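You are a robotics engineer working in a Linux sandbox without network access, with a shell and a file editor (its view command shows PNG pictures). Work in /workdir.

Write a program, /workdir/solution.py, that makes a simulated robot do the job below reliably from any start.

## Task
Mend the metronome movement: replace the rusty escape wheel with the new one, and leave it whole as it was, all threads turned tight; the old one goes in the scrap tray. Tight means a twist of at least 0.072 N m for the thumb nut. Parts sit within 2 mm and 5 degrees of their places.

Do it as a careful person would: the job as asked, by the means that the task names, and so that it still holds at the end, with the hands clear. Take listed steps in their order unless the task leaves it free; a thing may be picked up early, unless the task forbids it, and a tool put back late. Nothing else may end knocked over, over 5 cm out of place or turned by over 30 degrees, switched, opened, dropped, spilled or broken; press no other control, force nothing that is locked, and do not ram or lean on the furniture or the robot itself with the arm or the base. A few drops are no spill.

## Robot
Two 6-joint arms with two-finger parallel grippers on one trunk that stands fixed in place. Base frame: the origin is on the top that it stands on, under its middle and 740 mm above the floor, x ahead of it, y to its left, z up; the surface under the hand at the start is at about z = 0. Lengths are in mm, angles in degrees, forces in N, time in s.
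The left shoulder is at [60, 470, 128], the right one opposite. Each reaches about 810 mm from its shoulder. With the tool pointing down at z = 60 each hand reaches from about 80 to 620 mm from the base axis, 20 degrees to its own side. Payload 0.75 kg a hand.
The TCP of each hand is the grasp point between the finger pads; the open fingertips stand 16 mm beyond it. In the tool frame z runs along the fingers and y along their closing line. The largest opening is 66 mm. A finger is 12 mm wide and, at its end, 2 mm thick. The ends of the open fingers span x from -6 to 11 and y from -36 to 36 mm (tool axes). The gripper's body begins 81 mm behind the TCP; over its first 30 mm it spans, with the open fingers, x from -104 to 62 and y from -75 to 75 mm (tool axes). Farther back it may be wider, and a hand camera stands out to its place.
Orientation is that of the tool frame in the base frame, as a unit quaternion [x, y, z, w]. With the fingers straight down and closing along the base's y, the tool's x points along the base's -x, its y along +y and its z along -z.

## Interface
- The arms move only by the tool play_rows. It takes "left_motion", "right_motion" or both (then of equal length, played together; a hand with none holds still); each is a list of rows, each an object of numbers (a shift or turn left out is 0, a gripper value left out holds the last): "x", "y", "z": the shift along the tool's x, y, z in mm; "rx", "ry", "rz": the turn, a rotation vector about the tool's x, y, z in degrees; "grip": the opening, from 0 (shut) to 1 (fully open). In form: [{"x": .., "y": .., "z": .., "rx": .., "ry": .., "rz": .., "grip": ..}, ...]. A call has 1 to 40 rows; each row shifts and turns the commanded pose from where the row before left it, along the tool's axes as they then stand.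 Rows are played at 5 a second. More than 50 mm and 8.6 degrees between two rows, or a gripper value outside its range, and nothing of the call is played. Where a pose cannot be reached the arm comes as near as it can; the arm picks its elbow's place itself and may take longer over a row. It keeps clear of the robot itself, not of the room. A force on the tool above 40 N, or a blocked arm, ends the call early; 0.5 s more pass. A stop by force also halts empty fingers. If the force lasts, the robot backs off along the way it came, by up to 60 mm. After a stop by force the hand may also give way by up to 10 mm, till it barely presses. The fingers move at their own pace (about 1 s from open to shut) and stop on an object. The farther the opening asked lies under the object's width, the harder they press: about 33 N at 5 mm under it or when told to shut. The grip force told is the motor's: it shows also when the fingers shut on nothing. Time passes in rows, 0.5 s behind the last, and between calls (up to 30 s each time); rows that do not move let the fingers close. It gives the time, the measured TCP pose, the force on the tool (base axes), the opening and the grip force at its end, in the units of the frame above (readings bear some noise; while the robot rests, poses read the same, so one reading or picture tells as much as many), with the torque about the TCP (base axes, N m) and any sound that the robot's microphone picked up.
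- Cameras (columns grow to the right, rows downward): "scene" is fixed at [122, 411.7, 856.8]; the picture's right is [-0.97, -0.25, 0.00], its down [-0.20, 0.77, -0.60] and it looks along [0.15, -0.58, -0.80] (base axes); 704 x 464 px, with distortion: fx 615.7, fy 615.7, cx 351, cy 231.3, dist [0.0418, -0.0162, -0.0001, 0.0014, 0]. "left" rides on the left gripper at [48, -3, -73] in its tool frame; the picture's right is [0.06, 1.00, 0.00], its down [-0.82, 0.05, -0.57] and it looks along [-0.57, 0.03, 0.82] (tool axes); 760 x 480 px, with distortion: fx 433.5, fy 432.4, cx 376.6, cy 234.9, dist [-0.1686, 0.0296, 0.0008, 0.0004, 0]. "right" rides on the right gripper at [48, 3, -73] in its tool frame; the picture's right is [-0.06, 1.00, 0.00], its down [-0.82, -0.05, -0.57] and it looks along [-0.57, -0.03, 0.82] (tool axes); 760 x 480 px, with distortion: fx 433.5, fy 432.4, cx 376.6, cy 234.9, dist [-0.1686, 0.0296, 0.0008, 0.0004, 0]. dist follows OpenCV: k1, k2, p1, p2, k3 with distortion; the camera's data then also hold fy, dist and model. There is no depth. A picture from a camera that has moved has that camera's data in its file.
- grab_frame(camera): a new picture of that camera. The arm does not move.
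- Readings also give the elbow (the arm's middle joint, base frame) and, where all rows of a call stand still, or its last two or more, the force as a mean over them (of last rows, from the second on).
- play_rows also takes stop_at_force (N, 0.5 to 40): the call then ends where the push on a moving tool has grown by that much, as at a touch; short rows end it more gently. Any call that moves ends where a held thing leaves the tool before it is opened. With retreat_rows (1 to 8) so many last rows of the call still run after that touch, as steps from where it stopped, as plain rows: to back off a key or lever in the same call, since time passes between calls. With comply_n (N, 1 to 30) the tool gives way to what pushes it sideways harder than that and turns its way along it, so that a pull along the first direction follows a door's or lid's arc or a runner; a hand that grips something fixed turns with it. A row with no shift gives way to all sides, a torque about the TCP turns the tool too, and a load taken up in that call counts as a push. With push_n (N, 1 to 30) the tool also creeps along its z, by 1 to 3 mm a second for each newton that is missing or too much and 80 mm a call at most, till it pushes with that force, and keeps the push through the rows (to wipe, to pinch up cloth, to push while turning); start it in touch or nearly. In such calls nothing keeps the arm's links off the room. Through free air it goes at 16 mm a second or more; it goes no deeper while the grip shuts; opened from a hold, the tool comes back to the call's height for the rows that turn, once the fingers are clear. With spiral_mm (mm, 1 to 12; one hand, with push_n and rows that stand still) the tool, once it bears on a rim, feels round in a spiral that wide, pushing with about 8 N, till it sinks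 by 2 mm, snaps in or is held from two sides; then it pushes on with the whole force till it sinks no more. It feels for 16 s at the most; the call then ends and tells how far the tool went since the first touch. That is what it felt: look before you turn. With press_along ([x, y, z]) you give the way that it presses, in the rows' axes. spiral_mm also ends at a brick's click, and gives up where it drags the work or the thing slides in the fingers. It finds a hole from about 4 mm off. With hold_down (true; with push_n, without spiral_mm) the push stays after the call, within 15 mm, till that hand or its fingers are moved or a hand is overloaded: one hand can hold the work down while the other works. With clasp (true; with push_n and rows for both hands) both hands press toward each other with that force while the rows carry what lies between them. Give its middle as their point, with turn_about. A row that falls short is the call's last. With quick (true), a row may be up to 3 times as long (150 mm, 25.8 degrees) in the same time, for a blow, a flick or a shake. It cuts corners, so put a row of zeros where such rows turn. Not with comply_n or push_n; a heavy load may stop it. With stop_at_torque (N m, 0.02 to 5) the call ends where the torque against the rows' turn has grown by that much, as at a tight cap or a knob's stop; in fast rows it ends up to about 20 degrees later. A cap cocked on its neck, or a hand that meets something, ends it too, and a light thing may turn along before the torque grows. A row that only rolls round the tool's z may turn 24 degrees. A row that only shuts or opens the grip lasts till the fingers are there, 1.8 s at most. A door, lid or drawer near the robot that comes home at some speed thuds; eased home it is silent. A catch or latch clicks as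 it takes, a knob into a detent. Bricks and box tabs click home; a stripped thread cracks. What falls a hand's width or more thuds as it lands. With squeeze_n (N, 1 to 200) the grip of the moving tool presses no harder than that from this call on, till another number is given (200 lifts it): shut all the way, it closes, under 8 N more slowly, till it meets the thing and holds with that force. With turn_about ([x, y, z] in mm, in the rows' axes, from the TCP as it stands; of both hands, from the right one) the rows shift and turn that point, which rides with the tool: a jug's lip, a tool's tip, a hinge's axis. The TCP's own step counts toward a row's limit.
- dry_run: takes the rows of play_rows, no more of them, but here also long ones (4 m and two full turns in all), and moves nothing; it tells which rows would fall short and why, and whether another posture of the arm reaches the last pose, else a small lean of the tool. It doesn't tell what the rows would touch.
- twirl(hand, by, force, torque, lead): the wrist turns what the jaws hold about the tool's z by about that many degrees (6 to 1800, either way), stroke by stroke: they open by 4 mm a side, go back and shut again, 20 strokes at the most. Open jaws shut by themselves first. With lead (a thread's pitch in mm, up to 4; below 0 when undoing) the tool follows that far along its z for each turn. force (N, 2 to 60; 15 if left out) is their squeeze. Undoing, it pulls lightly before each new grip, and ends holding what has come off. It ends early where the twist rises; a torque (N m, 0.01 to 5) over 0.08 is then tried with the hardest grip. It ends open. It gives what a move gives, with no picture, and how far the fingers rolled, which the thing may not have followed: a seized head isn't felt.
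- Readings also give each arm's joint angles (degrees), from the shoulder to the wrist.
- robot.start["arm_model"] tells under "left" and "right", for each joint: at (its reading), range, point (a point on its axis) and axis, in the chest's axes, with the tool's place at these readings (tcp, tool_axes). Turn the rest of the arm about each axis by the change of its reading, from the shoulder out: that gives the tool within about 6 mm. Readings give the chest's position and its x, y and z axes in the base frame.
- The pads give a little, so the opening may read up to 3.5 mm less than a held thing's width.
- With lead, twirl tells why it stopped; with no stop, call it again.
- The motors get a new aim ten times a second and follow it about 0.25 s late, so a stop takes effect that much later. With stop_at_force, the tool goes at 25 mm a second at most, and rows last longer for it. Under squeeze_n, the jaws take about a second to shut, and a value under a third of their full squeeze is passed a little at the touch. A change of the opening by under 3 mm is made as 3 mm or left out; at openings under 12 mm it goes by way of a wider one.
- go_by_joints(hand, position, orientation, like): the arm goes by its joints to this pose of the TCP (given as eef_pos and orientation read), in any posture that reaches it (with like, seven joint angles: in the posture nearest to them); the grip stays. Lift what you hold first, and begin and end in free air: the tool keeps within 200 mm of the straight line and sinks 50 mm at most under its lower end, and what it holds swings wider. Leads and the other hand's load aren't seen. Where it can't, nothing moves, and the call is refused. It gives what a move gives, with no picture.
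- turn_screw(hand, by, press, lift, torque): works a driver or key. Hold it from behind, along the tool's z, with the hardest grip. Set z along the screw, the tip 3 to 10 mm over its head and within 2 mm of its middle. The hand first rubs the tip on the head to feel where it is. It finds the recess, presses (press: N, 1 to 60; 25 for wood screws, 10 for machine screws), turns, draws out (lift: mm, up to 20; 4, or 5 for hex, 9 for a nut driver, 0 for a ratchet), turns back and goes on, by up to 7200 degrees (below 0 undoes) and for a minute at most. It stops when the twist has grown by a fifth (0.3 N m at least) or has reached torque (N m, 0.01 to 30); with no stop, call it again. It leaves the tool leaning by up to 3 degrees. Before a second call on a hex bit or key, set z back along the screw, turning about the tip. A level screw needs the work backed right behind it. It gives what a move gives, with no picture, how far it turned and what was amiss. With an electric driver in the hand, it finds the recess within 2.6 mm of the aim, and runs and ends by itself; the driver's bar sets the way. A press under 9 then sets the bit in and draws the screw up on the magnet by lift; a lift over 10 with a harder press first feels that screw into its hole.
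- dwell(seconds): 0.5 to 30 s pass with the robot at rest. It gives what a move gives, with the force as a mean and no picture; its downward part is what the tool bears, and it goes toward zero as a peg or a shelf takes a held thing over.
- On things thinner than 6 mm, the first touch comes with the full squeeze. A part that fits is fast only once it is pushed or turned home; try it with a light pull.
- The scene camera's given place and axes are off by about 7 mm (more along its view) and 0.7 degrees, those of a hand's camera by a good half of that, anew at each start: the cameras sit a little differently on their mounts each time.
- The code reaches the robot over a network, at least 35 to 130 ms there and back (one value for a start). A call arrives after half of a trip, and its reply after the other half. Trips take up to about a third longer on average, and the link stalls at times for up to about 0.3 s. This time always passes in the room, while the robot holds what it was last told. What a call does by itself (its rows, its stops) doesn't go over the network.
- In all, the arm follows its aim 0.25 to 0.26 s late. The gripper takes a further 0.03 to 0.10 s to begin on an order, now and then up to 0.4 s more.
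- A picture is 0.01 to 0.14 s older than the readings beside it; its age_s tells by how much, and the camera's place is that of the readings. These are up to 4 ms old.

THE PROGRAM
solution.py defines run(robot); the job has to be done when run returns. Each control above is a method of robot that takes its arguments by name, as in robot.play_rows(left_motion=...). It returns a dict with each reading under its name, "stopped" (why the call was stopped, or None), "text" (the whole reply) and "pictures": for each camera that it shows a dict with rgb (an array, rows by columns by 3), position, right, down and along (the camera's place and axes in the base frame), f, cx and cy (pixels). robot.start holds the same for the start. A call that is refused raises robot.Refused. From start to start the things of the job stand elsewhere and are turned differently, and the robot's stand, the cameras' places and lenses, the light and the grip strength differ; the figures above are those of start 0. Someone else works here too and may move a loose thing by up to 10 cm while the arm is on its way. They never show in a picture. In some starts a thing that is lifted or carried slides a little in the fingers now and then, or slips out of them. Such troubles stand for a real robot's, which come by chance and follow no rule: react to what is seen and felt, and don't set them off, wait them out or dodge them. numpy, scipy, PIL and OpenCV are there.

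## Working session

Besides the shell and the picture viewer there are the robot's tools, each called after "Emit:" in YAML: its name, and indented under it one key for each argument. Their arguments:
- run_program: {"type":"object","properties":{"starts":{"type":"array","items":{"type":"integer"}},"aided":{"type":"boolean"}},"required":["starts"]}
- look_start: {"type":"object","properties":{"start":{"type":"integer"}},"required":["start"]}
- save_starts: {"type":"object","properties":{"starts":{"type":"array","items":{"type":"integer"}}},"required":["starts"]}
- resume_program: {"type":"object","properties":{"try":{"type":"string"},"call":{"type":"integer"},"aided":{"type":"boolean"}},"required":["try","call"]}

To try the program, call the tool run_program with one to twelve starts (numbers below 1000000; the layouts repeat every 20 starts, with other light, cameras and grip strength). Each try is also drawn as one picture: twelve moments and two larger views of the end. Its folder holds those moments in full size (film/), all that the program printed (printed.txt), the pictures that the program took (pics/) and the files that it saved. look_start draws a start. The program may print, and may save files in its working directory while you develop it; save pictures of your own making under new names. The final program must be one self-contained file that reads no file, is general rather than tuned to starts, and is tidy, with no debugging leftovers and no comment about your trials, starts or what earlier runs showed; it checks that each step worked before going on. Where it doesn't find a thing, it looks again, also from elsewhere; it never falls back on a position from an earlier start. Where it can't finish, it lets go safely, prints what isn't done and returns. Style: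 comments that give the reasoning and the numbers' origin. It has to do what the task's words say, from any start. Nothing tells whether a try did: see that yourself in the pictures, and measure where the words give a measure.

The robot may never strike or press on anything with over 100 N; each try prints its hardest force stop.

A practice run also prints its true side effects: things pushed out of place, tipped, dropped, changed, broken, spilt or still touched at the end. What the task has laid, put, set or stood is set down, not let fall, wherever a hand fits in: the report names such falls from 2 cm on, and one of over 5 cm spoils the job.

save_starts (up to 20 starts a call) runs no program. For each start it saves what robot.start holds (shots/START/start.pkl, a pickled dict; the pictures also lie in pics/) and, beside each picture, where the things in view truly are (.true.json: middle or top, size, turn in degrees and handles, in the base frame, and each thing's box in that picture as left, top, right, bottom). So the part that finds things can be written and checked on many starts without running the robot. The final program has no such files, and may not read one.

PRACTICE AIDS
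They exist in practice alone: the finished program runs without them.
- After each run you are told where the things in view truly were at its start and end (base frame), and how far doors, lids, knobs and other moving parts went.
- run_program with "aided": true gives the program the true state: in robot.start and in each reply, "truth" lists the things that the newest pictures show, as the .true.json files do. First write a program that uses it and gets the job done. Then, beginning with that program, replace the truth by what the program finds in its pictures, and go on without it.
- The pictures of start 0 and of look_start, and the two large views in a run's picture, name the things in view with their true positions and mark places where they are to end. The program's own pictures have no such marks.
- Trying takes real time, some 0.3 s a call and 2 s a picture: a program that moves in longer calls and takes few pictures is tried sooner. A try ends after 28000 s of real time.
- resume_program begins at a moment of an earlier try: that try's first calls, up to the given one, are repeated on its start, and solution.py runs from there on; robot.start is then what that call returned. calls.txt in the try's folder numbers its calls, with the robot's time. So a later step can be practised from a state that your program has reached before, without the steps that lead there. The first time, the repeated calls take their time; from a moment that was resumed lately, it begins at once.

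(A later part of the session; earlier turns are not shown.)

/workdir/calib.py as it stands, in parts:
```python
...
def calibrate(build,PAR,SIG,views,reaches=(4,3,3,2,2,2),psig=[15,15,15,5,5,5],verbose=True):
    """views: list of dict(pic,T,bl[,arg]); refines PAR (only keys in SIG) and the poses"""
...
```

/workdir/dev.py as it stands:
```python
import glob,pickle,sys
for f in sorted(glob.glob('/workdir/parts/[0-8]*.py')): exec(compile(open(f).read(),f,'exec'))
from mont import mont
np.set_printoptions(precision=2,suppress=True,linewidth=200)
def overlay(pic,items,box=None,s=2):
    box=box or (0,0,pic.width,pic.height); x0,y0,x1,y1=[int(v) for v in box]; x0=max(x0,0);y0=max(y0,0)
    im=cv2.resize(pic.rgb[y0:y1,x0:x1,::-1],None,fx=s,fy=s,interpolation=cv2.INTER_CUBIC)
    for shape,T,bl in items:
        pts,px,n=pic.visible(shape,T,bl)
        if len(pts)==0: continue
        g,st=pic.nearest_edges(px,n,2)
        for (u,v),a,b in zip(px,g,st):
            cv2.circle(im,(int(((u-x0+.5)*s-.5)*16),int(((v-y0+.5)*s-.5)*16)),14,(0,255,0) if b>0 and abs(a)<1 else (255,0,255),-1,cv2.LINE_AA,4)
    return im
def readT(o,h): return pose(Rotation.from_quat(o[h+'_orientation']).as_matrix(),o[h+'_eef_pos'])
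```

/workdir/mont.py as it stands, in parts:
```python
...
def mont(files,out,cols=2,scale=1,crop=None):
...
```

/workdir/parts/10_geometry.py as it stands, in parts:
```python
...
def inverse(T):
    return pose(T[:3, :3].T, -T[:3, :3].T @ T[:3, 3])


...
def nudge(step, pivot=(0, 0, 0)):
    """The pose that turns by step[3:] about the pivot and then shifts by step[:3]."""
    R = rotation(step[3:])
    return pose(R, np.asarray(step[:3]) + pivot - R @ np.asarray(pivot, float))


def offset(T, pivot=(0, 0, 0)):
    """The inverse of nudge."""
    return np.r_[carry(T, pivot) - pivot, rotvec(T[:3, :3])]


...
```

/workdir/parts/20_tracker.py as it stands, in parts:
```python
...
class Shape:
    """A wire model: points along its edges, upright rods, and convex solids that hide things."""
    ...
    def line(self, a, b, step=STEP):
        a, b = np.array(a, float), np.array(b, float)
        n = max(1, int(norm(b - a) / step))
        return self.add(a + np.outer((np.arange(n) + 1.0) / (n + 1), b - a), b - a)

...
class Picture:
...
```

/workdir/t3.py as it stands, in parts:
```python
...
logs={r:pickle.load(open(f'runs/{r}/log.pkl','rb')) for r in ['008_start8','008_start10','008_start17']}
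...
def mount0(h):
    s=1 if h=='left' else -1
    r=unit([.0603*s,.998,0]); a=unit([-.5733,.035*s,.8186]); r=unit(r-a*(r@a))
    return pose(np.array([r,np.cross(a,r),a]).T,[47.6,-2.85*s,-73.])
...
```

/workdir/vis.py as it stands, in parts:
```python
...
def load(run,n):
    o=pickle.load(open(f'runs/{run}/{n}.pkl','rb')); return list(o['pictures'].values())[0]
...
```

```bash
cd /workdir; cat > t4.py <<'E'
from calib import *
from t3 import logs,mount0
M=pickle.load(open('mounts.pkl','rb'))
PAR={}
for s in 'ab': PAR.update({s+k:v for k,v in dict(xn=5,xf=-5,t=1.5,y0=0,xn2=14,t2=19,xf2=-16,y2=0,zt=16).items()})
def build(P,w):
    S=Shape((0,0,16))
    for s,sg in (('a',-1),('b',1)):
        g=lambda k:P[s+k]; h=w/2
        S.line((g('xn'),sg*(h+g('t')),g('zt')),(g('xn2'),sg*(h+g('t2')),-15))
        S.line((g('xn'),sg*(h+g('y0')),g('zt')),(g('xf'),sg*(h+g('y0')),g('zt')),.5)
        S.line((g('xn'),sg*(h+g('y0')+.2),g('zt')),(g('xn'),sg*(h+g('t')-.2),g('zt')),.3)
        S.line((g('xf'),sg*(h+g('y0')),g('zt')),(g('xf2'),sg*(h+g('y2')),-35))
    return S
views=[]
for run,log in logs.items():
    for i,e in enumerate(log):
        h=e['side']
        if e['tag']=='finger' or i%5==0:
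            x=M[run,h][6:12].copy(); T=inverse(nudge(x,(0,0,16))@mount0(h))
            views.append(dict(pic=Picture(e['pic']),T=T,prior=T,bl=[],arg=(e['arm'][h+'_grip_width'],),key=(run[4:],h[0],e['tag'][0])))
if __name__=='__main__':
  SIG={k:5. for k in PAR}; SIG.update(azt=.01,bzt=.01)
  P=calibrate(build,PAR,SIG,views,reaches=(25,20,15,10,6,4,3,2,2,2),psig=[.2,.2,1.5,.1,.1,.1])
  print(P)
  for v in views:
    if v['key'][0]!='start10': print(v['key'],v['arg'],'%.2f'%v['share'],offset(inverse(v['prior'])@v['T'],(0,0,16)))
  mont([overlay(v['pic'],[(build(P,*v['arg']),v['T'],[])],(100,130,700,480),1.5) for v in views[0:4]],'pics/a.png',2)
E
time python3 t4.py
```

```text
share 0.151 step 11.33
share 0.592 step 3.98
share 0.876 step 3.51
share 0.944 step 0.46
share 0.950 step 0.12
share 0.952 step 0.06
share 0.954 step 0.10
share 0.953 step 0.17
share 0.959 step 0.08
share 0.959 step 0.03
{'axn': 8.79, 'axf': -1.11, 'at': 1.57, 'ay0': -0.13, 'axn2': 14.99, 'at2': 15.43, 'axf2': -19.84, 'ay2': 5.22, 'azt': 16.0, 'bxn': 8.62, 'bxf': -1.27, 'bt': 1.71, 'by0': -0.16, 'bxn2': 14.38, 'bt2': 16.8, 'bxf2': -19.94, 'by2': 5.15, 'bzt': 16.0}
('start8', 'l', 'f') (66.0,) 0.94 [ 0.09  0.03  0.82  0.07 -0.01 -0.09]
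('start8', 'l', 'f') (43.0,) 0.96 [ 0.1  -0.01  0.69  0.08 -0.01 -0.07]
('start8', 'l', 'f') (22.0,) 0.97 [ 0.11 -0.02  0.61  0.08  0.   -0.04]
('start8', 'l', 'f') (10.0,) 0.96 [ 0.09 -0.02  0.61  0.07  0.01 -0.03]
('start8', 'l', 's') (65.9,) 0.98 [ 0.05  0.02  0.79  0.08 -0.   -0.12]
('start8', 'l', 's') (65.9,) 0.98 [ 0.06  0.01  0.81  0.09 -0.01 -0.12]
('start8', 'l', 'f') (65.9,) 0.98 [ 0.07  0.01  0.72  0.08 -0.01 -0.12]
('start8', 'l', 'f') (65.9,) 0.98 [ 0.05 -0.    0.79  0.1   0.01 -0.13]
('start8', 'r', 'f') (66.0,) 0.96 [-0.01  0.08  1.83  0.04 -0.   -0.09]
('start8', 'r', 'f') (43.0,) 0.95 [ 0.03  0.05  1.64  0.06  0.   -0.07]
('start8', 'r', 'f') (22.0,) 0.91 [ 0.1   0.05  1.29  0.04 -0.01 -0.04]
('start8', 'r', 'f') (10.0,) 0.95 [ 0.12  0.04  1.29  0.04  0.   -0.02]
('start8', 'r', 's') (66.0,) 0.97 [-0.05  0.04  1.76  0.09  0.   -0.15]
('start8', 'r', 's') (66.0,) 0.93 [-0.01  0.05  1.81  0.05 -0.01 -0.11]
('start8', 'r', 'f') (66.0,) 0.95 [ 0.    0.04  1.68  0.07  0.   -0.12]
('start8', 'r', 'f') (66.0,) 0.96 [-0.03  0.04  1.66  0.05  0.   -0.14]
('start17', 'l', 'f') (65.9,) 0.94 [-0.14 -0.05  1.55 -0.02 -0.    0.09]
('start17', 'l', 'f') (42.9,) 0.97 [-0.06 -0.04  1.38 -0.    0.02  0.07]
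('start17', 'l', 'f') (21.8,) 0.95 [ 0.21 -0.05  0.73  0.01 -0.01  0.02]
('start17', 'l', 'f') (10.1,) 0.94 [-0.02 -0.04  1.19  0.01  0.02  0.01]
('start17', 'l', 's') (65.9,) 0.97 [-0.14 -0.04  1.58 -0.02  0.01  0.11]
('start17', 'l', 's') (65.9,) 0.94 [-0.14 -0.04  1.56 -0.02  0.01  0.09]
('start17', 'l', 'f') (65.9,) 0.96 [-0.13 -0.07  1.53 -0.01  0.02  0.1 ]
('start17', 'l', 'f') (65.9,) 0.97 [-0.13 -0.04  1.52 -0.02  0.02  0.11]
('start17', 'r', 'f') (65.9,) 0.89 [ 0.09 -0.06  1.69 -0.02 -0.03 -0.  ]
('start17', 'r', 'f') (42.9,) 0.95 [ 0.13 -0.06  1.48 -0.01 -0.02 -0.01]
('start17', 'r', 'f') (21.8,) 0.93 [ 0.31 -0.03  0.96 -0.01 -0.04 -0.  ]
('start17', 'r', 'f') (10.1,) 0.97 [ 0.04 -0.07  1.49 -0.01  0.    0.  ]
('start17', 'r', 's') (65.5,) 0.97 [ 0.06 -0.09  1.59 -0.02 -0.02 -0.05]
('start17', 'r', 'f') (65.5,) 0.99 [ 0.07 -0.09  1.56 -0.02 -0.02 -0.05]
('start17', 'r', 'f') (65.5,) 0.99 [ 0.06 -0.08  1.54 -0.02 -0.02 -0.04]
('start17', 'r', 'f') (65.5,) 0.99 [ 0.05 -0.09  1.58 -0.01 -0.02 -0.05]
real	0m3.792s
user	0m3.636s
sys	0m0.332s
```

View /workdir/pics/a.png

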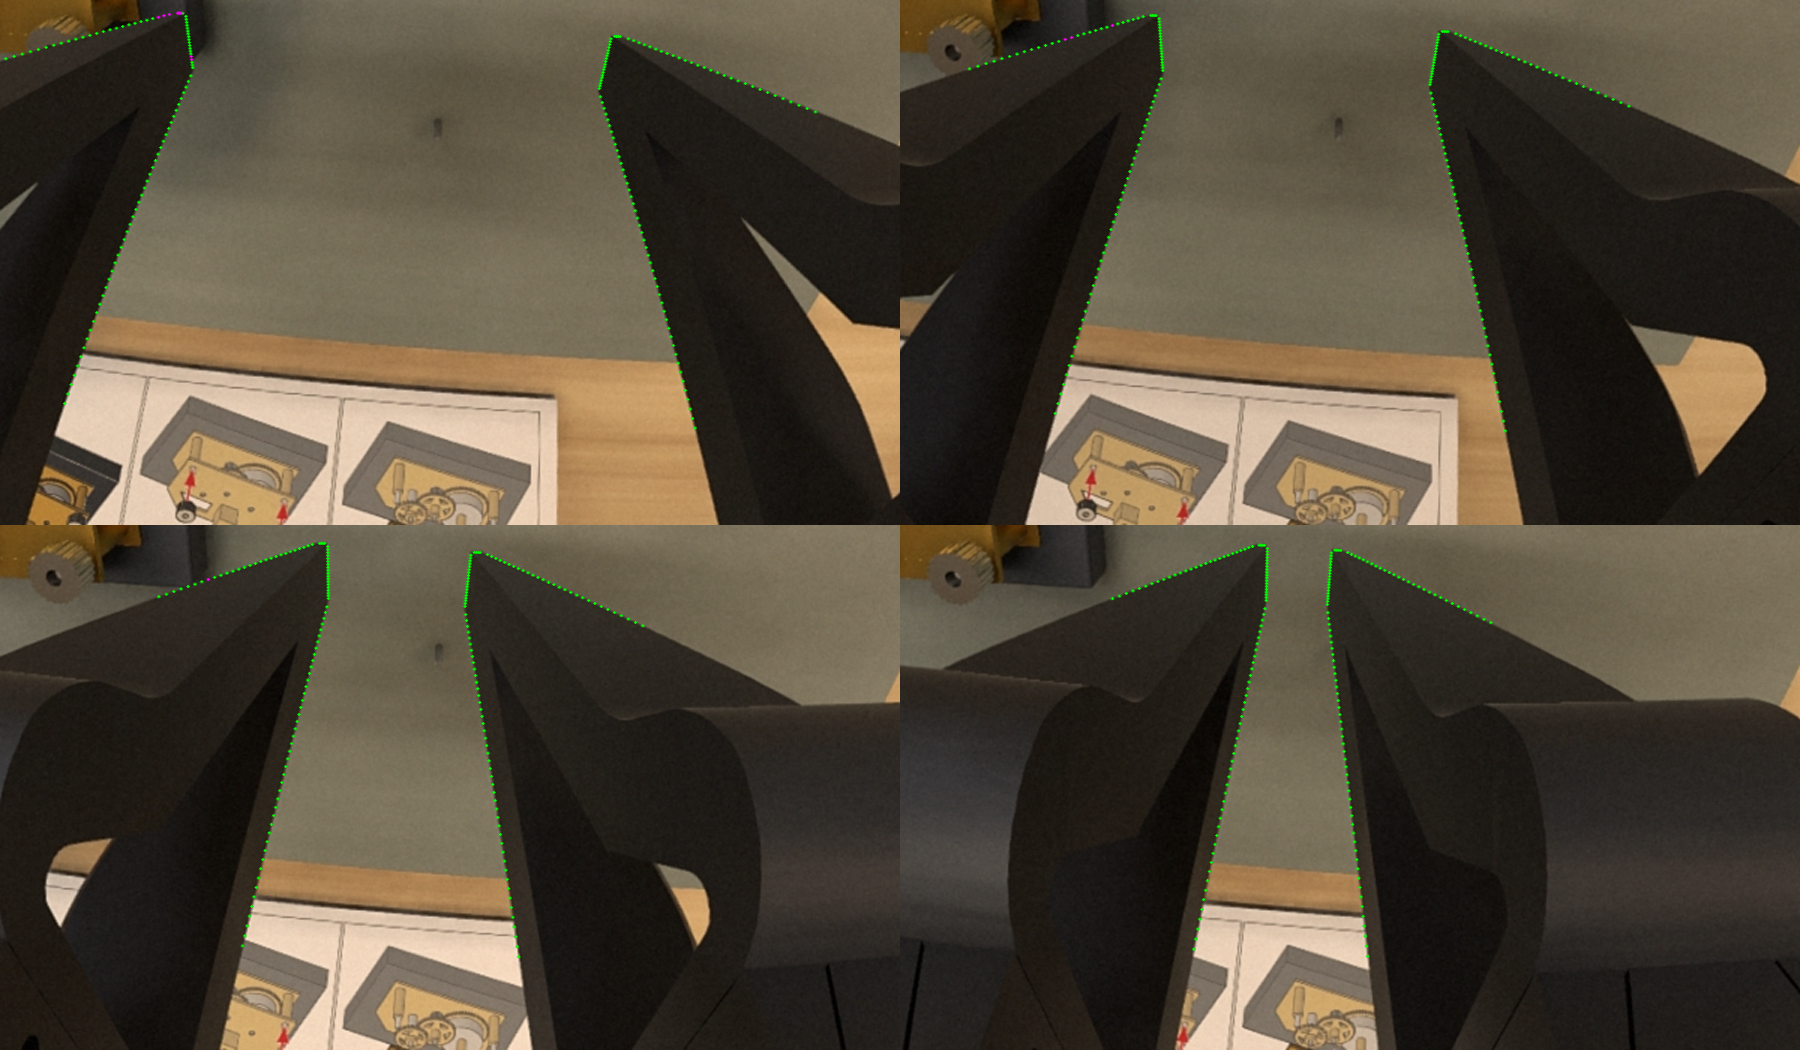

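```bash
cd /workdir && ls && cat parts/10_geometry.py && cat parts/20_tracker.py
```

```text
an1.py
an2.py
an3.py
ba0.py
base.py
calib.py
dev.py
fits0.pkl
fits1.pkl
kin.py
model0.py
mont.py
mounts.pkl
parts
pics
runs
shots
show.py
solution.py
start0
t1.py
t2.py
t3.py
t4.py
vis.py
import cv2
import numpy as np
from scipy.spatial import ConvexHull
from scipy.spatial.transform import Rotation


# --------------------------------------------------------------------------------------
# Rigid poses: 4 x 4 matrices, lengths in mm, angles in degrees.
# --------------------------------------------------------------------------------------

UP = np.array([0.0, 0.0, 1.0])


def rotation(vector):
    return Rotation.from_rotvec(np.array(vector, float), degrees=True).as_matrix()


def rotvec(matrix):
    return Rotation.from_matrix(matrix).as_rotvec(degrees=True)


def pose(R=None, p=(0, 0, 0)):
    T = np.eye(4)
    if R is not None:
        T[:3, :3] = R
    T[:3, 3] = p
    return T


def shift(x=0.0, y=0.0, z=0.0):
    return pose(None, (x, y, z))


def spin(degrees):
    return pose(rotation((0, 0, degrees)))


def inverse(T):
    return pose(T[:3, :3].T, -T[:3, :3].T @ T[:3, 3])


def carry(T, points):
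    return np.asarray(points, float) @ T[:3, :3].T + T[:3, 3]


def nudge(step, pivot=(0, 0, 0)):
    """The pose that turns by step[3:] about the pivot and then shifts by step[:3]."""
    R = rotation(step[3:])
    return pose(R, np.asarray(step[:3]) + pivot - R @ np.asarray(pivot, float))


def offset(T, pivot=(0, 0, 0)):
    """The inverse of nudge."""
    return np.r_[carry(T, pivot) - pivot, rotvec(T[:3, :3])]


def unit(v):
    v = np.asarray(v, float)
    return v / np.maximum(np.linalg.norm(v, axis=-1, keepdims=True), 1e-9)


def norm(v):
    return float(np.linalg.norm(v))


def angle_between(a, b):
    return float(np.degrees(np.arccos(np.clip(unit(a) @ unit(b), -1, 1))))


def swing(a, b):
    """The smallest rotation that takes direction a to direction b."""
    return rotation(unit(np.cross(a, b)) * angle_between(a, b))


def heading(v):
    return float(np.degrees(np.arctan2(v[1], v[0])))


def wrap(degrees, period=360.0):
    return (degrees + period / 2) % period - period / 2


# --------------------------------------------------------------------------------------
# Seeing: a wire model of a thing is laid over the edges in a picture.
# --------------------------------------------------------------------------------------

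class Shape:
    """A wire model: points along its edges, upright rods, and convex solids that hide things."""

    STEP = 1.2          # mm between edge points: some 5 px at working distance

    def __init__(self, pivot=(0, 0, 0)):
        self.pivot = np.array(pivot, float)
        self.points = np.zeros((0, 3))
        self.tangents = np.zeros((0, 3))
        self.rods = []
        self.solids = []

    def add(self, points, tangents):
        self.points = np.vstack([self.points, points])
        self.tangents = np.vstack([self.tangents, np.broadcast_to(unit(tangents), points.shape)])
        return self

    def line(self, a, b, step=STEP):
        a, b = np.array(a, float), np.array(b, float)
        n = max(1, int(norm(b - a) / step))
        return self.add(a + np.outer((np.arange(n) + 1.0) / (n + 1), b - a), b - a)

    def outline(self, corners, z, step=STEP):
        for a, b in zip(corners, corners[1:] + corners[:1]):
            self.line((*a, z), (*b, z), step)
        return self

    def circle(self, x, y, r, z):
        a = np.linspace(0, 2 * np.pi, max(12, int(2 * np.pi * r / self.STEP)), endpoint=False)
        return self.add(np.c_[x + r * np.cos(a), y + r * np.sin(a), z + 0 * a],
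                        np.c_[-np.sin(a), np.cos(a), 0 * a])

    def solid(self, corners):
        self.solids.append(np.unique(ConvexHull(corners).equations.round(6), axis=0))
        return self

    def prism(self, corners, z0, z1, step=STEP):
        for c in corners:
            self.line((*c, z0), (*c, z1), step)
        self.solid([(*c, z) for c in corners for z in (z0, z1)])
        return self.outline(corners, z0, step).outline(corners, z1, step)

    def cylinder(self, x, y, r, z0, z1, rims=(0, 1)):
        a = np.radians(np.arange(0, 360, 30))
        self.solid([(x + r * np.cos(t), y + r * np.sin(t), z) for t in a for z in (z0, z1)])
        self.rods.append((x, y, r, z0, z1))
        for k in rims:
            self.circle(x, y, r, (z0, z1)[k])
        return self

    def joined(self, other, place=(0, 0, 0)):
        both = Shape(self.pivot).add(self.points, self.tangents)
        both.add(other.points + place, other.tangents)
        x, y, z = place
        both.rods = self.rods + [(a + x, b + y, r, z0 + z, z1 + z) for a, b, r, z0, z1 in other.rods]
        both.solids = self.solids + [np.c_[s[:, :3], s[:, 3] - s[:, :3] @ place] for s in other.solids]
        return both

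    def edges(self, eye):
        """Edge points and their directions, with the rods' outlines as seen from eye."""
        seen = Shape().add(self.points, self.tangents)
        for x, y, r, z0, z1 in self.rods:
            to_eye = eye[:2] - (x, y)
            if norm(to_eye) > 3 * r:
                for side in (-1, 1):
                    a = np.radians(heading(to_eye)) + side * np.arccos(r / norm(to_eye))
                    foot = (x + r * np.cos(a), y + r * np.sin(a))
                    seen.line((*foot, z0), (*foot, z1))
        return seen.points, seen.tangents

    def hides(self, points, eye, margin):
        """Which points lie, seen from eye, behind a solid grown by margin."""
        hidden = np.zeros(len(points), bool)
        for planes in self.solids:
            height = points @ planes[:, :3].T + planes[:, 3] - margin
            rate = (eye - points) @ planes[:, :3].T
            with np.errstate(divide="ignore", invalid="ignore"):
                cut = -height / rate
            enter = np.where(rate < 0, cut, 0).max(axis=1)
            leave = np.where(rate > 0, cut, 1).min(axis=1)
            hidden |= np.maximum(enter, 0) < np.minimum(leave, 1)
        return hidden


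class Fit:
    """A shape's pose in the camera's frame, and how well the picture bears it out."""

    def __init__(self, T, matched, shown, info):
        self.T, self.matched, self.shown, self.info = T, matched, shown, info
        self.share = matched / max(shown, 1)


class Picture:
    EDGE = 0.022        # the least change of log colour per pixel that counts as an edge

    def __init__(self, shot):
        self.rgb = shot["rgb"]
        self.height, self.width = self.rgb.shape[:2]
        self.focal = np.array([shot["f"], shot.get("fy", shot["f"])])
        self.centre = np.array([shot["cx"], shot["cy"]])
        self.dist = np.array(shot.get("dist", np.zeros(5)), float)
        self.given = pose(Rotation.from_matrix(
            np.array([shot["right"], shot["down"], shot["along"]]).T).as_matrix(), shot["position"])
        # In log colour an edge is as strong in shade as in light; the 14 keeps the grain of
        # dark parts down.
        self.log = cv2.GaussianBlur(np.log(self.rgb.astype(np.float32) + 14), (0, 0), 0.7)

    def project(self, points):
        xy = points[:, :2] / np.maximum(points[:, 2:], 1.0)
        x, y = xy.T
        k1, k2, p1, p2, k3 = self.dist
        r2 = np.minimum(x * x + y * y, 2.5)
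        xy = xy * (1 + r2 * (k1 + r2 * (k2 + r2 * k3)))[:, None] + np.c_[
            2 * p1 * x * y + p2 * (r2 + 2 * x * x), p1 * (r2 + 2 * y * y) + 2 * p2 * x * y]
        return xy * self.focal + self.centre

    def rays(self, pixels):
        K = np.diag([*self.focal, 1.0])
        K[:2, 2] = self.centre
        xy = cv2.undistortPointsIter(np.array(pixels, float).reshape(-1, 1, 2), K, self.dist, None,
                                     None, (cv2.TERM_CRITERIA_COUNT, 20, 0))[:, 0]
        return np.c_[xy, np.ones(len(xy))]

    def inside(self, pixels, border=4):
        return np.all((pixels > border) & (pixels < (self.width - 1 - border, self.height - 1 - border)), axis=1)

    def sample(self, image, pixels):
        pixels = pixels.astype(np.float32)
        return cv2.remap(image, pixels[..., 0], pixels[..., 1], cv2.INTER_LINEAR,
                         borderMode=cv2.BORDER_REPLICATE)

    def visible(self, shape, T, blockers=()):
        """The shape's edge points in view, their pixels, and the edges' normals in the picture."""
        eye = inverse(T)[:3, 3]
        points, tangents = shape.edges(eye)
        ahead = carry(T, points)
        keep = (ahead[:, 2] > 15) & self.inside(self.project(ahead))
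        keep &= np.abs(np.sum(tangents * unit(points - eye), axis=1)) < 0.96     # not end-on
        points, tangents = points[keep], tangents[keep]
        keep = ~shape.hides(points, eye, -0.15)
        for blocker, place in blockers:
            back = inverse(place)
            keep &= ~blocker.hides(carry(back @ T, points), back[:3, 3], 0.3)
        points, tangents = points[keep], tangents[keep]
        pixels = self.project(carry(T, points))
        along = unit(self.project(carry(T, points + 0.1 * tangents)) - pixels)
        return points, pixels, along[:, ::-1] * (1, -1)

    def profiles(self, pixels, normals, reach):
        """Edge strength at each pixel from -reach to reach along the normals."""
        steps = np.arange(-reach - 1, reach + 2)
        line = pixels[:, None] + steps[None, :, None] * normals[:, None]
        along = (normals[:, ::-1] * (1, -1))[:, None]
        colour = sum(self.sample(self.log, line + k * along) for k in (-1.5, 0, 1.5)) / 3
        return np.sqrt(np.mean((colour[:, 2:] - colour[:, :-2]) ** 2, axis=2)) / 2

    def nearest_edges(self, pixels, normals, reach):
        """How far along its normal each point's edge lies, and whether there is one."""
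        s = self.profiles(pixels, normals, reach + 1)
        left, mid, right = s[:, :-2], s[:, 1:-1], s[:, 2:]
        steps = np.arange(-reach, reach + 1)
        worth = ((mid >= left) & (mid > right) & (mid > self.EDGE)) * mid / (mid + 4 * self.EDGE)
        worth = worth * np.exp(-0.5 * (steps / (0.6 * reach)) ** 2)
        best = worth.argmax(axis=1)
        a, b, c = (v[np.arange(len(s)), best] for v in (left, mid, right))
        fine = np.clip(0.5 * (a - c) / np.minimum(a - 2 * b + c, -1e-6), -0.5, 0.5)
        return steps[best] + fine, (worth.max(axis=1) > 0) * b / (b + 2 * self.EDGE)

    def slopes(self, shape, T, points, pixels, normals):
        """Pixels that the edges move along their normals per mm and per degree of the shape."""
        moved = (self.project(carry(T @ nudge(0.01 * e, shape.pivot), points)) for e in np.eye(6))
        return np.array([np.sum((m - pixels) * normals, axis=1) / 0.01 for m in moved]).T

    def refine(self, shape, T, sigma, blockers=(), reaches=(7, 5, 4, 3, 2, 2), prior=None):
        """Robust least squares on the edges. sigma (mm and degrees, the shape's axes) tells how
        far the shape may be from the prior pose."""
        prior = T if prior is None else prior
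        stiffness = np.diag(1 / np.asarray(sigma, float) ** 2)
        for reach in reaches:
            points, pixels, normals = self.visible(shape, T, blockers)
            if len(points) < 8:
                return Fit(T, 0, len(points), np.zeros((6, 6)))
            gap, strength = self.nearest_edges(pixels, normals, reach)
            J = self.slopes(shape, T, points, pixels, normals)
            away = offset(inverse(prior) @ T, shape.pivot)
            step = np.zeros(6)
            for width in (reach, 0.6 * reach, 0.4 * reach, 0.4 * reach):
                miss = gap - J @ step
                # Neighbouring points err alike, so each counts as if it scattered by 1.5 px.
                weight = strength / (1 + (miss / width) ** 2) ** 2 / 1.5 ** 2
                info = J.T @ (J * weight[:, None])
                step = np.linalg.solve(info + stiffness, J.T @ (weight * gap) - stiffness @ away)
            T = T @ nudge(step, shape.pivot)
        return Fit(T, float(np.sum((strength > 0) * np.exp(-0.5 * (miss / 0.9) ** 2))), len(points), info)

    def slides(self, shape, T, blockers, radius, count):
        """Poses slid across the picture, by up to radius pixels, to where most edges fit."""
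        _, pixels, normals = self.visible(shape, T, blockers)
        if len(pixels) < 8:
            return []
        pad = radius + 1
        gx, gy = (cv2.Sobel(self.log, cv2.CV_32F, *d) / 8 for d in ((1, 0), (0, 1)))
        xx, xy, yy = (np.pad(v.mean(axis=2), pad) for v in (gx * gx, gx * gy, gy * gy))
        scale = xx + yy + (2 * self.EDGE) ** 2
        # Twice the edge's angle, so that its two senses count alike and crossing edges count against.
        cos2, sin2 = (cv2.GaussianBlur(v / scale, (0, 0), 1.2) for v in (xx - yy, 2 * xy))
        score = np.zeros((2 * radius + 1,) * 2, np.float32)
        for (u, v), (a, b) in zip(pixels.round().astype(int) + 1, normals):
            window = np.s_[v:v + 2 * radius + 1, u:u + 2 * radius + 1]
            score += cos2[window] * float(a * a - b * b) + sin2[window] * float(2 * a * b)
        peaks = np.argwhere(score == cv2.dilate(score, np.ones((7, 7))))
        peaks = peaks[np.argsort(-score[tuple(peaks.T)])[:count]]
        middle = pixels.mean(axis=0)
        depth = carry(T, shape.pivot)[2]
        return [shift(*(depth * np.diff(self.rays([middle, middle + peak[::-1] - radius]), axis=0)[0])) @ T
                for peak in peaks]

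    def locate(self, shape, T, sigma, blockers=(), radius=0, count=3):
        """The best fit from the guess T and from its most promising slides."""
        starts = [T] + (self.slides(shape, T, blockers, radius, count) if radius else [])
        fits = [self.refine(shape, start, sigma, blockers, prior=T) for start in starts]
        return max(fits, key=lambda fit: fit.matched - 0.3 * fit.shown)
```

```bash
cd /workdir && cat base.py kin.py dev.py model0.py calib.py t3.py t4.py
```

```text
import numpy as np, cv2, pickle, time
from scipy.spatial.transform import Rotation as Rot
np.set_printoptions(precision=2,suppress=True,linewidth=200)
DOWN=np.diag([-1.,1.,-1.])
def Rz(a): return Rot.from_euler('z',a,degrees=True).as_matrix()
def RV(v): return Rot.from_rotvec(v,degrees=True).as_matrix()
def rv(R): return Rot.from_matrix(R).as_rotvec(degrees=True)
class Arm:
    def __init__(s,robot,side):
        s.r=robot; s.side=side; s.take(robot.start); s.cp=s.p.copy(); s.cR=s.R.copy()
    def take(s,o):
        s.o=o; h=s.side
        s.p=np.array(o[h+'_eef_pos'],float); s.R=Rot.from_quat(o[h+'_orientation']).as_matrix()
        s.F=np.array(o[h+'_contact_force']); s.T=np.array(o[h+'_ft_torque']); s.w=o[h+'_grip_width']; s.q=np.array(o[h+'_joint angles'])
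    def rows(s,p,R,step=30,ast=8,n=None):
        d=p-s.cp; w=rv(s.cR.T@R)
        n=n or int(max(1,np.ceil(np.linalg.norm(d)/step),np.ceil(np.linalg.norm(w)/ast)))
        rows=[];Rc=s.cR
        for i in range(n):
            t=Rc.T@d/n
            rows.append(dict(x=t[0],y=t[1],z=t[2],rx=w[0]/n,ry=w[1]/n,rz=w[2]/n)); Rc=Rc@RV(w/n)
        return [{k:float(v) for k,v in r.items()} for r in rows]
    def play(s,rows,**k):
        o=s.r.play_rows(**{s.side+'_motion':rows},**k); s.take(o); return o
    def go(s,p,R=None,step=30,grip=None,hold=1,**k):
        p=np.array(p,float); R=s.cR if R is None else R
        rows=s.rows(p,R,step)+[{'x':0.} for _ in range(hold)]
        if grip is not None: rows[0]['grip']=grip
        o=s.play(rows,**k); s.cp=p; s.cR=R
        print(f"{s.side} t={o['t']} cmd {p} err {s.p-p} rot {rv(s.R@R.T)} F {s.F} T {s.T} w {s.w} q {s.q} {o['stopped']}")
        return o
    def snap(s,name):
        o=s.r.grab_frame(camera=s.side); o['arm']=s.o
        pickle.dump(o,open(name+'.pkl','wb')); return o
import numpy as np,pickle
from scipy.spatial.transform import Rotation as Rot
def RV(v): return Rot.from_rotvec(v,degrees=True).as_matrix()
def rv(R): return Rot.from_matrix(R).as_rotvec(degrees=True)
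J6=[0,1,3,4,5,6]
class Kin:
    def __init__(s,m):
        s.at=np.array(m['at'])[J6]; s.pt=np.array(m['point'])[J6]+[0,0,128]; s.ax=np.array(m['axis'])[J6]
        s.ax/=np.linalg.norm(s.ax,axis=1)[:,None]
        s.tcp=np.array(m['tcp'])+[0,0,128]; s.R0=Rot.from_matrix(np.array(m['tool_axes']).T).as_matrix()
    def fk(s,q):
        R=np.eye(3);t=np.zeros(3);P=[];A=[]
        for i in range(6):
            P.append(R@s.pt[i]+t);A.append(R@s.ax[i])
            Q=RV(s.ax[i]*(q[i]-s.at[i])); t=t+R@(s.pt[i]-Q@s.pt[i]); R=R@Q
        p=R@s.tcp+t
        J=np.array([np.r_[np.cross(a,p-o)*np.pi/180,a] for a,o in zip(A,P)]).T
        return p,R@s.R0,J
    def ik(s,p,R,q):
        q=np.array(q,float)
        for i in range(30):
            a,B,J=s.fk(q); e=np.r_[p-a,rv(R@B.T)]
            d=np.linalg.lstsq(J,e,rcond=None)[0]; q+=d*min(1,15/max(1e-9,abs(d).max()))
            if abs(e).max()<1e-4: break
        return q
def fitq(K,o,side):
    q=np.array(o[side+'_joint angles'])[J6]; q0=q.copy()
    p=np.array(o[side+'_eef_pos']); R=Rot.from_quat(o[side+'_orientation']).as_matrix(); el=np.array(o[side+'_elbow'])
    for i in range(2):
        a,B,J=K.fk(q)
        Q0=RV(K.ax[0]*(q[0]-K.at[0])); Q1=RV(K.ax[1]*(q[1]-K.at[1]))
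        e=K.pt[0]+Q0@(K.pt[1]+Q1@(K.pt[2]-K.pt[1])-K.pt[0])
        Je=np.zeros((3,6)); Je[:,0]=np.cross(K.ax[0],e-K.pt[0]); Je[:,1]=np.cross(Q0@K.ax[1],e-K.pt[1]); Je*=np.pi/180
        A=np.vstack([J[:3]/.07,J[3:]/.05,Je/.07,np.eye(6)/.03]); b=np.r_[(p-a)/.07,rv(R@B.T)/.05,(el-e)/.07,(q0-q)/.03]
        q=q+np.linalg.lstsq(A,b,rcond=None)[0]
    return q
import glob,pickle,sys
for f in sorted(glob.glob('/workdir/parts/[0-8]*.py')): exec(compile(open(f).read(),f,'exec'))
from mont import mont
np.set_printoptions(precision=2,suppress=True,linewidth=200)
def overlay(pic,items,box=None,s=2):
    box=box or (0,0,pic.width,pic.height); x0,y0,x1,y1=[int(v) for v in box]; x0=max(x0,0);y0=max(y0,0)
    im=cv2.resize(pic.rgb[y0:y1,x0:x1,::-1],None,fx=s,fy=s,interpolation=cv2.INTER_CUBIC)
    for shape,T,bl in items:
        pts,px,n=pic.visible(shape,T,bl)
        if len(pts)==0: continue
        g,st=pic.nearest_edges(px,n,2)
        for (u,v),a,b in zip(px,g,st):
            cv2.circle(im,(int(((u-x0+.5)*s-.5)*16),int(((v-y0+.5)*s-.5)*16)),14,(0,255,0) if b>0 and abs(a)<1 else (255,0,255),-1,cv2.LINE_AA,4)
    return im
def readT(o,h): return pose(Rotation.from_quat(o[h+'_orientation']).as_matrix(),o[h+'_eef_pos'])
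PAR=dict(bx=41.8,by=60.,bz=30.6,px=27.,py=45.2,chx=12.5,chy=-30.8,kz0=30.8,kz1=33.,p0=58.,p1=60.4,
 ax=-19.,ay=-38.9,nx=21.,ny=38.1,nr=7.25,nb=2.3,n1=71.1,pr=4.,
 cx=-6.,cy=-3.4,ex=4.,ey=-19.,ry=20.,hr=2.0,k0=6.3,k1=19.7,k2=-2.,k3=12.,kt=74.4,dr=2.,w0=9.4,w1=20.9,w2=-8.,w3=-35.8,w4=-25.8)
def build(P):
    class p: pass
    p.__dict__
    for k,v in P.items(): setattr(p,k,v)
    S=Shape((0,0,55))
    S.prism([(-p.bx,-p.by),(p.bx,-p.by),(p.bx,p.by),(-p.bx,p.by)],13,p.bz,2.5)
    out=[(-p.px,-p.py),(p.chx,-p.py),(p.px,p.chy),(p.px,p.py),(-p.px,p.py)]
    S.prism(out,p.kz0,p.kz1,2); S.prism(out,p.p0,p.p1)
    for x,y in [(p.ax,p.ay),(-p.nx,p.ny),(p.nx,p.ny)]:
        S.cylinder(x,y,p.pr,p.kz1,p.p0,(0,)); S.cylinder(x,y,p.nr,p.p1,p.n1); S.circle(x,y,p.nb,p.n1)
    for x,y in [(p.cx,p.cy),(p.ex,p.ey),(0,p.ry)]: S.circle(x,y,p.hr,p.p1)
    S.prism([(p.k0,p.k2),(p.k1,p.k2),(p.k1,p.k3),(p.k0,p.k3)],p.p1,p.kt); S.circle((p.k0+p.k1)/2,(p.k2+p.k3)/2,p.dr,p.kt+.2)
    S.outline([(p.w0,p.w3),(p.w1,p.w4),(p.w1,p.w2),(p.w0,p.w2)],p.p1)
    return S
def fingers0(w):
    S=Shape()
    for s in (-1,1):
        h=w/2
        S.solid([(x,s*(h+y),z) for x,y,z in [(7,-1,18),(-7,-1,18),(7,4,18),(-7,4,18),(18,-1,-35),(-18,-1,-35),(18,30,-35),(-18,30,-35)]])
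        S.solid([(x,s*(h+y),z) for x in (-25,26) for y in (-1,30) for z in (-30,-70)])
    return S
from dev import *
from scipy.spatial import cKDTree
def calibrate(build,PAR,SIG,views,reaches=(4,3,3,2,2,2),psig=[15,15,15,5,5,5],verbose=True):
    """views: list of dict(pic,T,bl[,arg]); refines PAR (only keys in SIG) and the poses"""
    P=dict(PAR); names=list(SIG); n=len(names)
    for reach in reaches:
        H=np.diag([1/SIG[k]**2 for k in names]); g=H@np.array([PAR[k]-P[k] for k in names]); cache={}; shares=[]
        for v in views:
            a=v.get('arg',())
            if a not in cache: cache[a]=(build(P,*a),[build({**P,k:P[k]+1e-4},*a) for k in names])
            S,Sd=cache[a]; pic=v['pic']
            f=pic.refine(S,v['T'],psig,v['bl'],(reach,reach),prior=v.get('prior')); v['T']=T=f.T; v['share']=f.share; shares.append(f.share)
            pts,px,nr=pic.visible(S,T,v['bl']); eye=inverse(T)[:3,3]
            allp=S.edges(eye)[0]; idx=cKDTree(allp).query(pts)[1]
            gap,st=pic.nearest_edges(px,nr,reach); w=st/(1+(gap/(.45*reach))**2)**2/1.5**2
            Jp=[]
            for s in Sd:
                e=s.edges(eye)[0]
                Jp.append(np.sum((pic.project(carry(T,e[idx]))-px)*nr,1)/1e-4 if len(e)==len(allp) else 0*gap)
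            Jp=np.array(Jp).T; Jt=pic.slopes(S,T,pts,px,nr)
            A=Jt.T@(Jt*w[:,None])+np.diag(1/np.array(psig,float)**2); B=Jt.T@(Jp*w[:,None])
            gt=Jt.T@(w*gap)
            if v.get('prior') is not None: gt=gt-offset(inverse(v['prior'])@T,S.pivot)/np.array(psig,float)**2
            H+=Jp.T@(Jp*w[:,None])-B.T@np.linalg.solve(A,B); g+=Jp.T@(w*gap)-B.T@np.linalg.solve(A,gt)
        d=np.linalg.solve(H,g)
        for k,x in zip(names,d): P[k]+=x
        if verbose: print('share %.3f step %.2f'%(np.mean(shares),abs(d).max()))
    return {k:round(float(v),2) for k,v in P.items()}
from dev import *
from kin import Kin,fitq,J6
from scipy.optimize import least_squares
logs={r:pickle.load(open(f'runs/{r}/log.pkl','rb')) for r in ['008_start8','008_start10','008_start17']}
P,fits=pickle.load(open('fits1.pkl','rb'))
def mount0(h):
    s=1 if h=='left' else -1
    r=unit([.0603*s,.998,0]); a=unit([-.5733,.035*s,.8186]); r=unit(r-a*(r@a))
    return pose(np.array([r,np.cross(a,r),a]).T,[47.6,-2.85*s,-73.])
def frames(K,q):
    R=np.eye(3);t=np.zeros(3);P=[];A=[]
    for i in range(6):
        P.append(R@K.pt[i]+t);A.append(R@K.ax[i]); Q=rotation(K.ax[i]*(q[i]-K.at[i])); t=t+R@(K.pt[i]-Q@K.pt[i]); R=R@Q
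    return np.array(P),np.array(A),pose(R@K.R0,R@K.tcp+t)
def grav(K,q):
    P,A,T=frames(K,q)
    masses=[(1,.8,(P[1]+P[2])/2),(2,.75,(P[2]+P[4])/2),(4,.45,(P[4]+P[5])/2),(5,.7,carry(T,[-8,0,-85]))]
    return np.array([sum(np.cross(c-P[j],[0,0,-9.81*m])@A[j] for k,m,c in masses if k>=j)/1000 for j in range(6)])
D={}
for run,i,T,sh in fits:
    e=logs[run][i]; h=e['side']
    if sh<.65: continue
    K=Kin(e['model']); q=fitq(K,e['arm'],h)
    D.setdefault((run,h),[]).append((K,q,shift(300,e['y0'],0)@inverse(T),grav(K,q),e['tag'],readT(e['arm'],h),np.array(e['arm'][h+'_contact_force']),np.array(e['arm'][h+'_ft_torque'])))
def resid(x,d,h,mode):
    r=[]
    for K,q,Tc,g,tag,Tr,F,Tq in d:
        dq=x[:6]+(x[15:21]*g if mode>=1 else 0)
        Tt=frames(K,q+dq)[2]@inverse(frames(K,q)[2])@Tr
        Tm=shift(*x[12:15])@Tt@nudge(x[6:12],(0,0,16))
        To=Tc@inverse(mount0(h)); e=To@inverse(Tm)
        r.append(offset(e,Tm[:3,3]+Tm[:3,2]*16))
    return np.array(r)
if __name__=='__main__':
  out={}
  for mode in (0,1):
    for (run,h),d in D.items():
        sg=np.r_[[3]*6,4,4,4,.5,.5,.5,1,1,1,[1]*6]
        s=least_squares(lambda x:np.r_[(resid(x,d,h,mode)/[.3,.3,.3,.15,.15,.1]).ravel(),x/sg],np.zeros(21))
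        r=resid(s.x,d,h,mode); print(mode,run[4:],h[0],'dq',s.x[:6],'mount',s.x[6:12],'base',s.x[12:15],'c',s.x[15:] if mode else '','\n      rms',r.std(0))
        out[run,h]=s.x
        if mode==1 and run=='008_start8' and h=='right':
            for a,b in zip(r,d): print(b[4],a,b[1].round(),b[3][1:])
  pickle.dump(out,open('mounts.pkl','wb'))
from calib import *
from t3 import logs,mount0
M=pickle.load(open('mounts.pkl','rb'))
PAR={}
for s in 'ab': PAR.update({s+k:v for k,v in dict(xn=5,xf=-5,t=1.5,y0=0,xn2=14,t2=19,xf2=-16,y2=0,zt=16).items()})
def build(P,w):
    S=Shape((0,0,16))
    for s,sg in (('a',-1),('b',1)):
        g=lambda k:P[s+k]; h=w/2
        S.line((g('xn'),sg*(h+g('t')),g('zt')),(g('xn2'),sg*(h+g('t2')),-15))
        S.line((g('xn'),sg*(h+g('y0')),g('zt')),(g('xf'),sg*(h+g('y0')),g('zt')),.5)
        S.line((g('xn'),sg*(h+g('y0')+.2),g('zt')),(g('xn'),sg*(h+g('t')-.2),g('zt')),.3)
        S.line((g('xf'),sg*(h+g('y0')),g('zt')),(g('xf2'),sg*(h+g('y2')),-35))
    return S
views=[]
for run,log in logs.items():
    for i,e in enumerate(log):
        h=e['side']
        if e['tag']=='finger' or i%5==0:
            x=M[run,h][6:12].copy(); T=inverse(nudge(x,(0,0,16))@mount0(h))
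            views.append(dict(pic=Picture(e['pic']),T=T,prior=T,bl=[],arg=(e['arm'][h+'_grip_width'],),key=(run[4:],h[0],e['tag'][0])))
if __name__=='__main__':
  SIG={k:5. for k in PAR}; SIG.update(azt=.01,bzt=.01)
  P=calibrate(build,PAR,SIG,views,reaches=(25,20,15,10,6,4,3,2,2,2),psig=[.2,.2,1.5,.1,.1,.1])
  print(P)
  for v in views:
    if v['key'][0]!='start10': print(v['key'],v['arg'],'%.2f'%v['share'],offset(inverse(v['prior'])@v['T'],(0,0,16)))
  mont([overlay(v['pic'],[(build(P,*v['arg']),v['T'],[])],(100,130,700,480),1.5) for v in views[0:4]],'pics/a.png',2)
```

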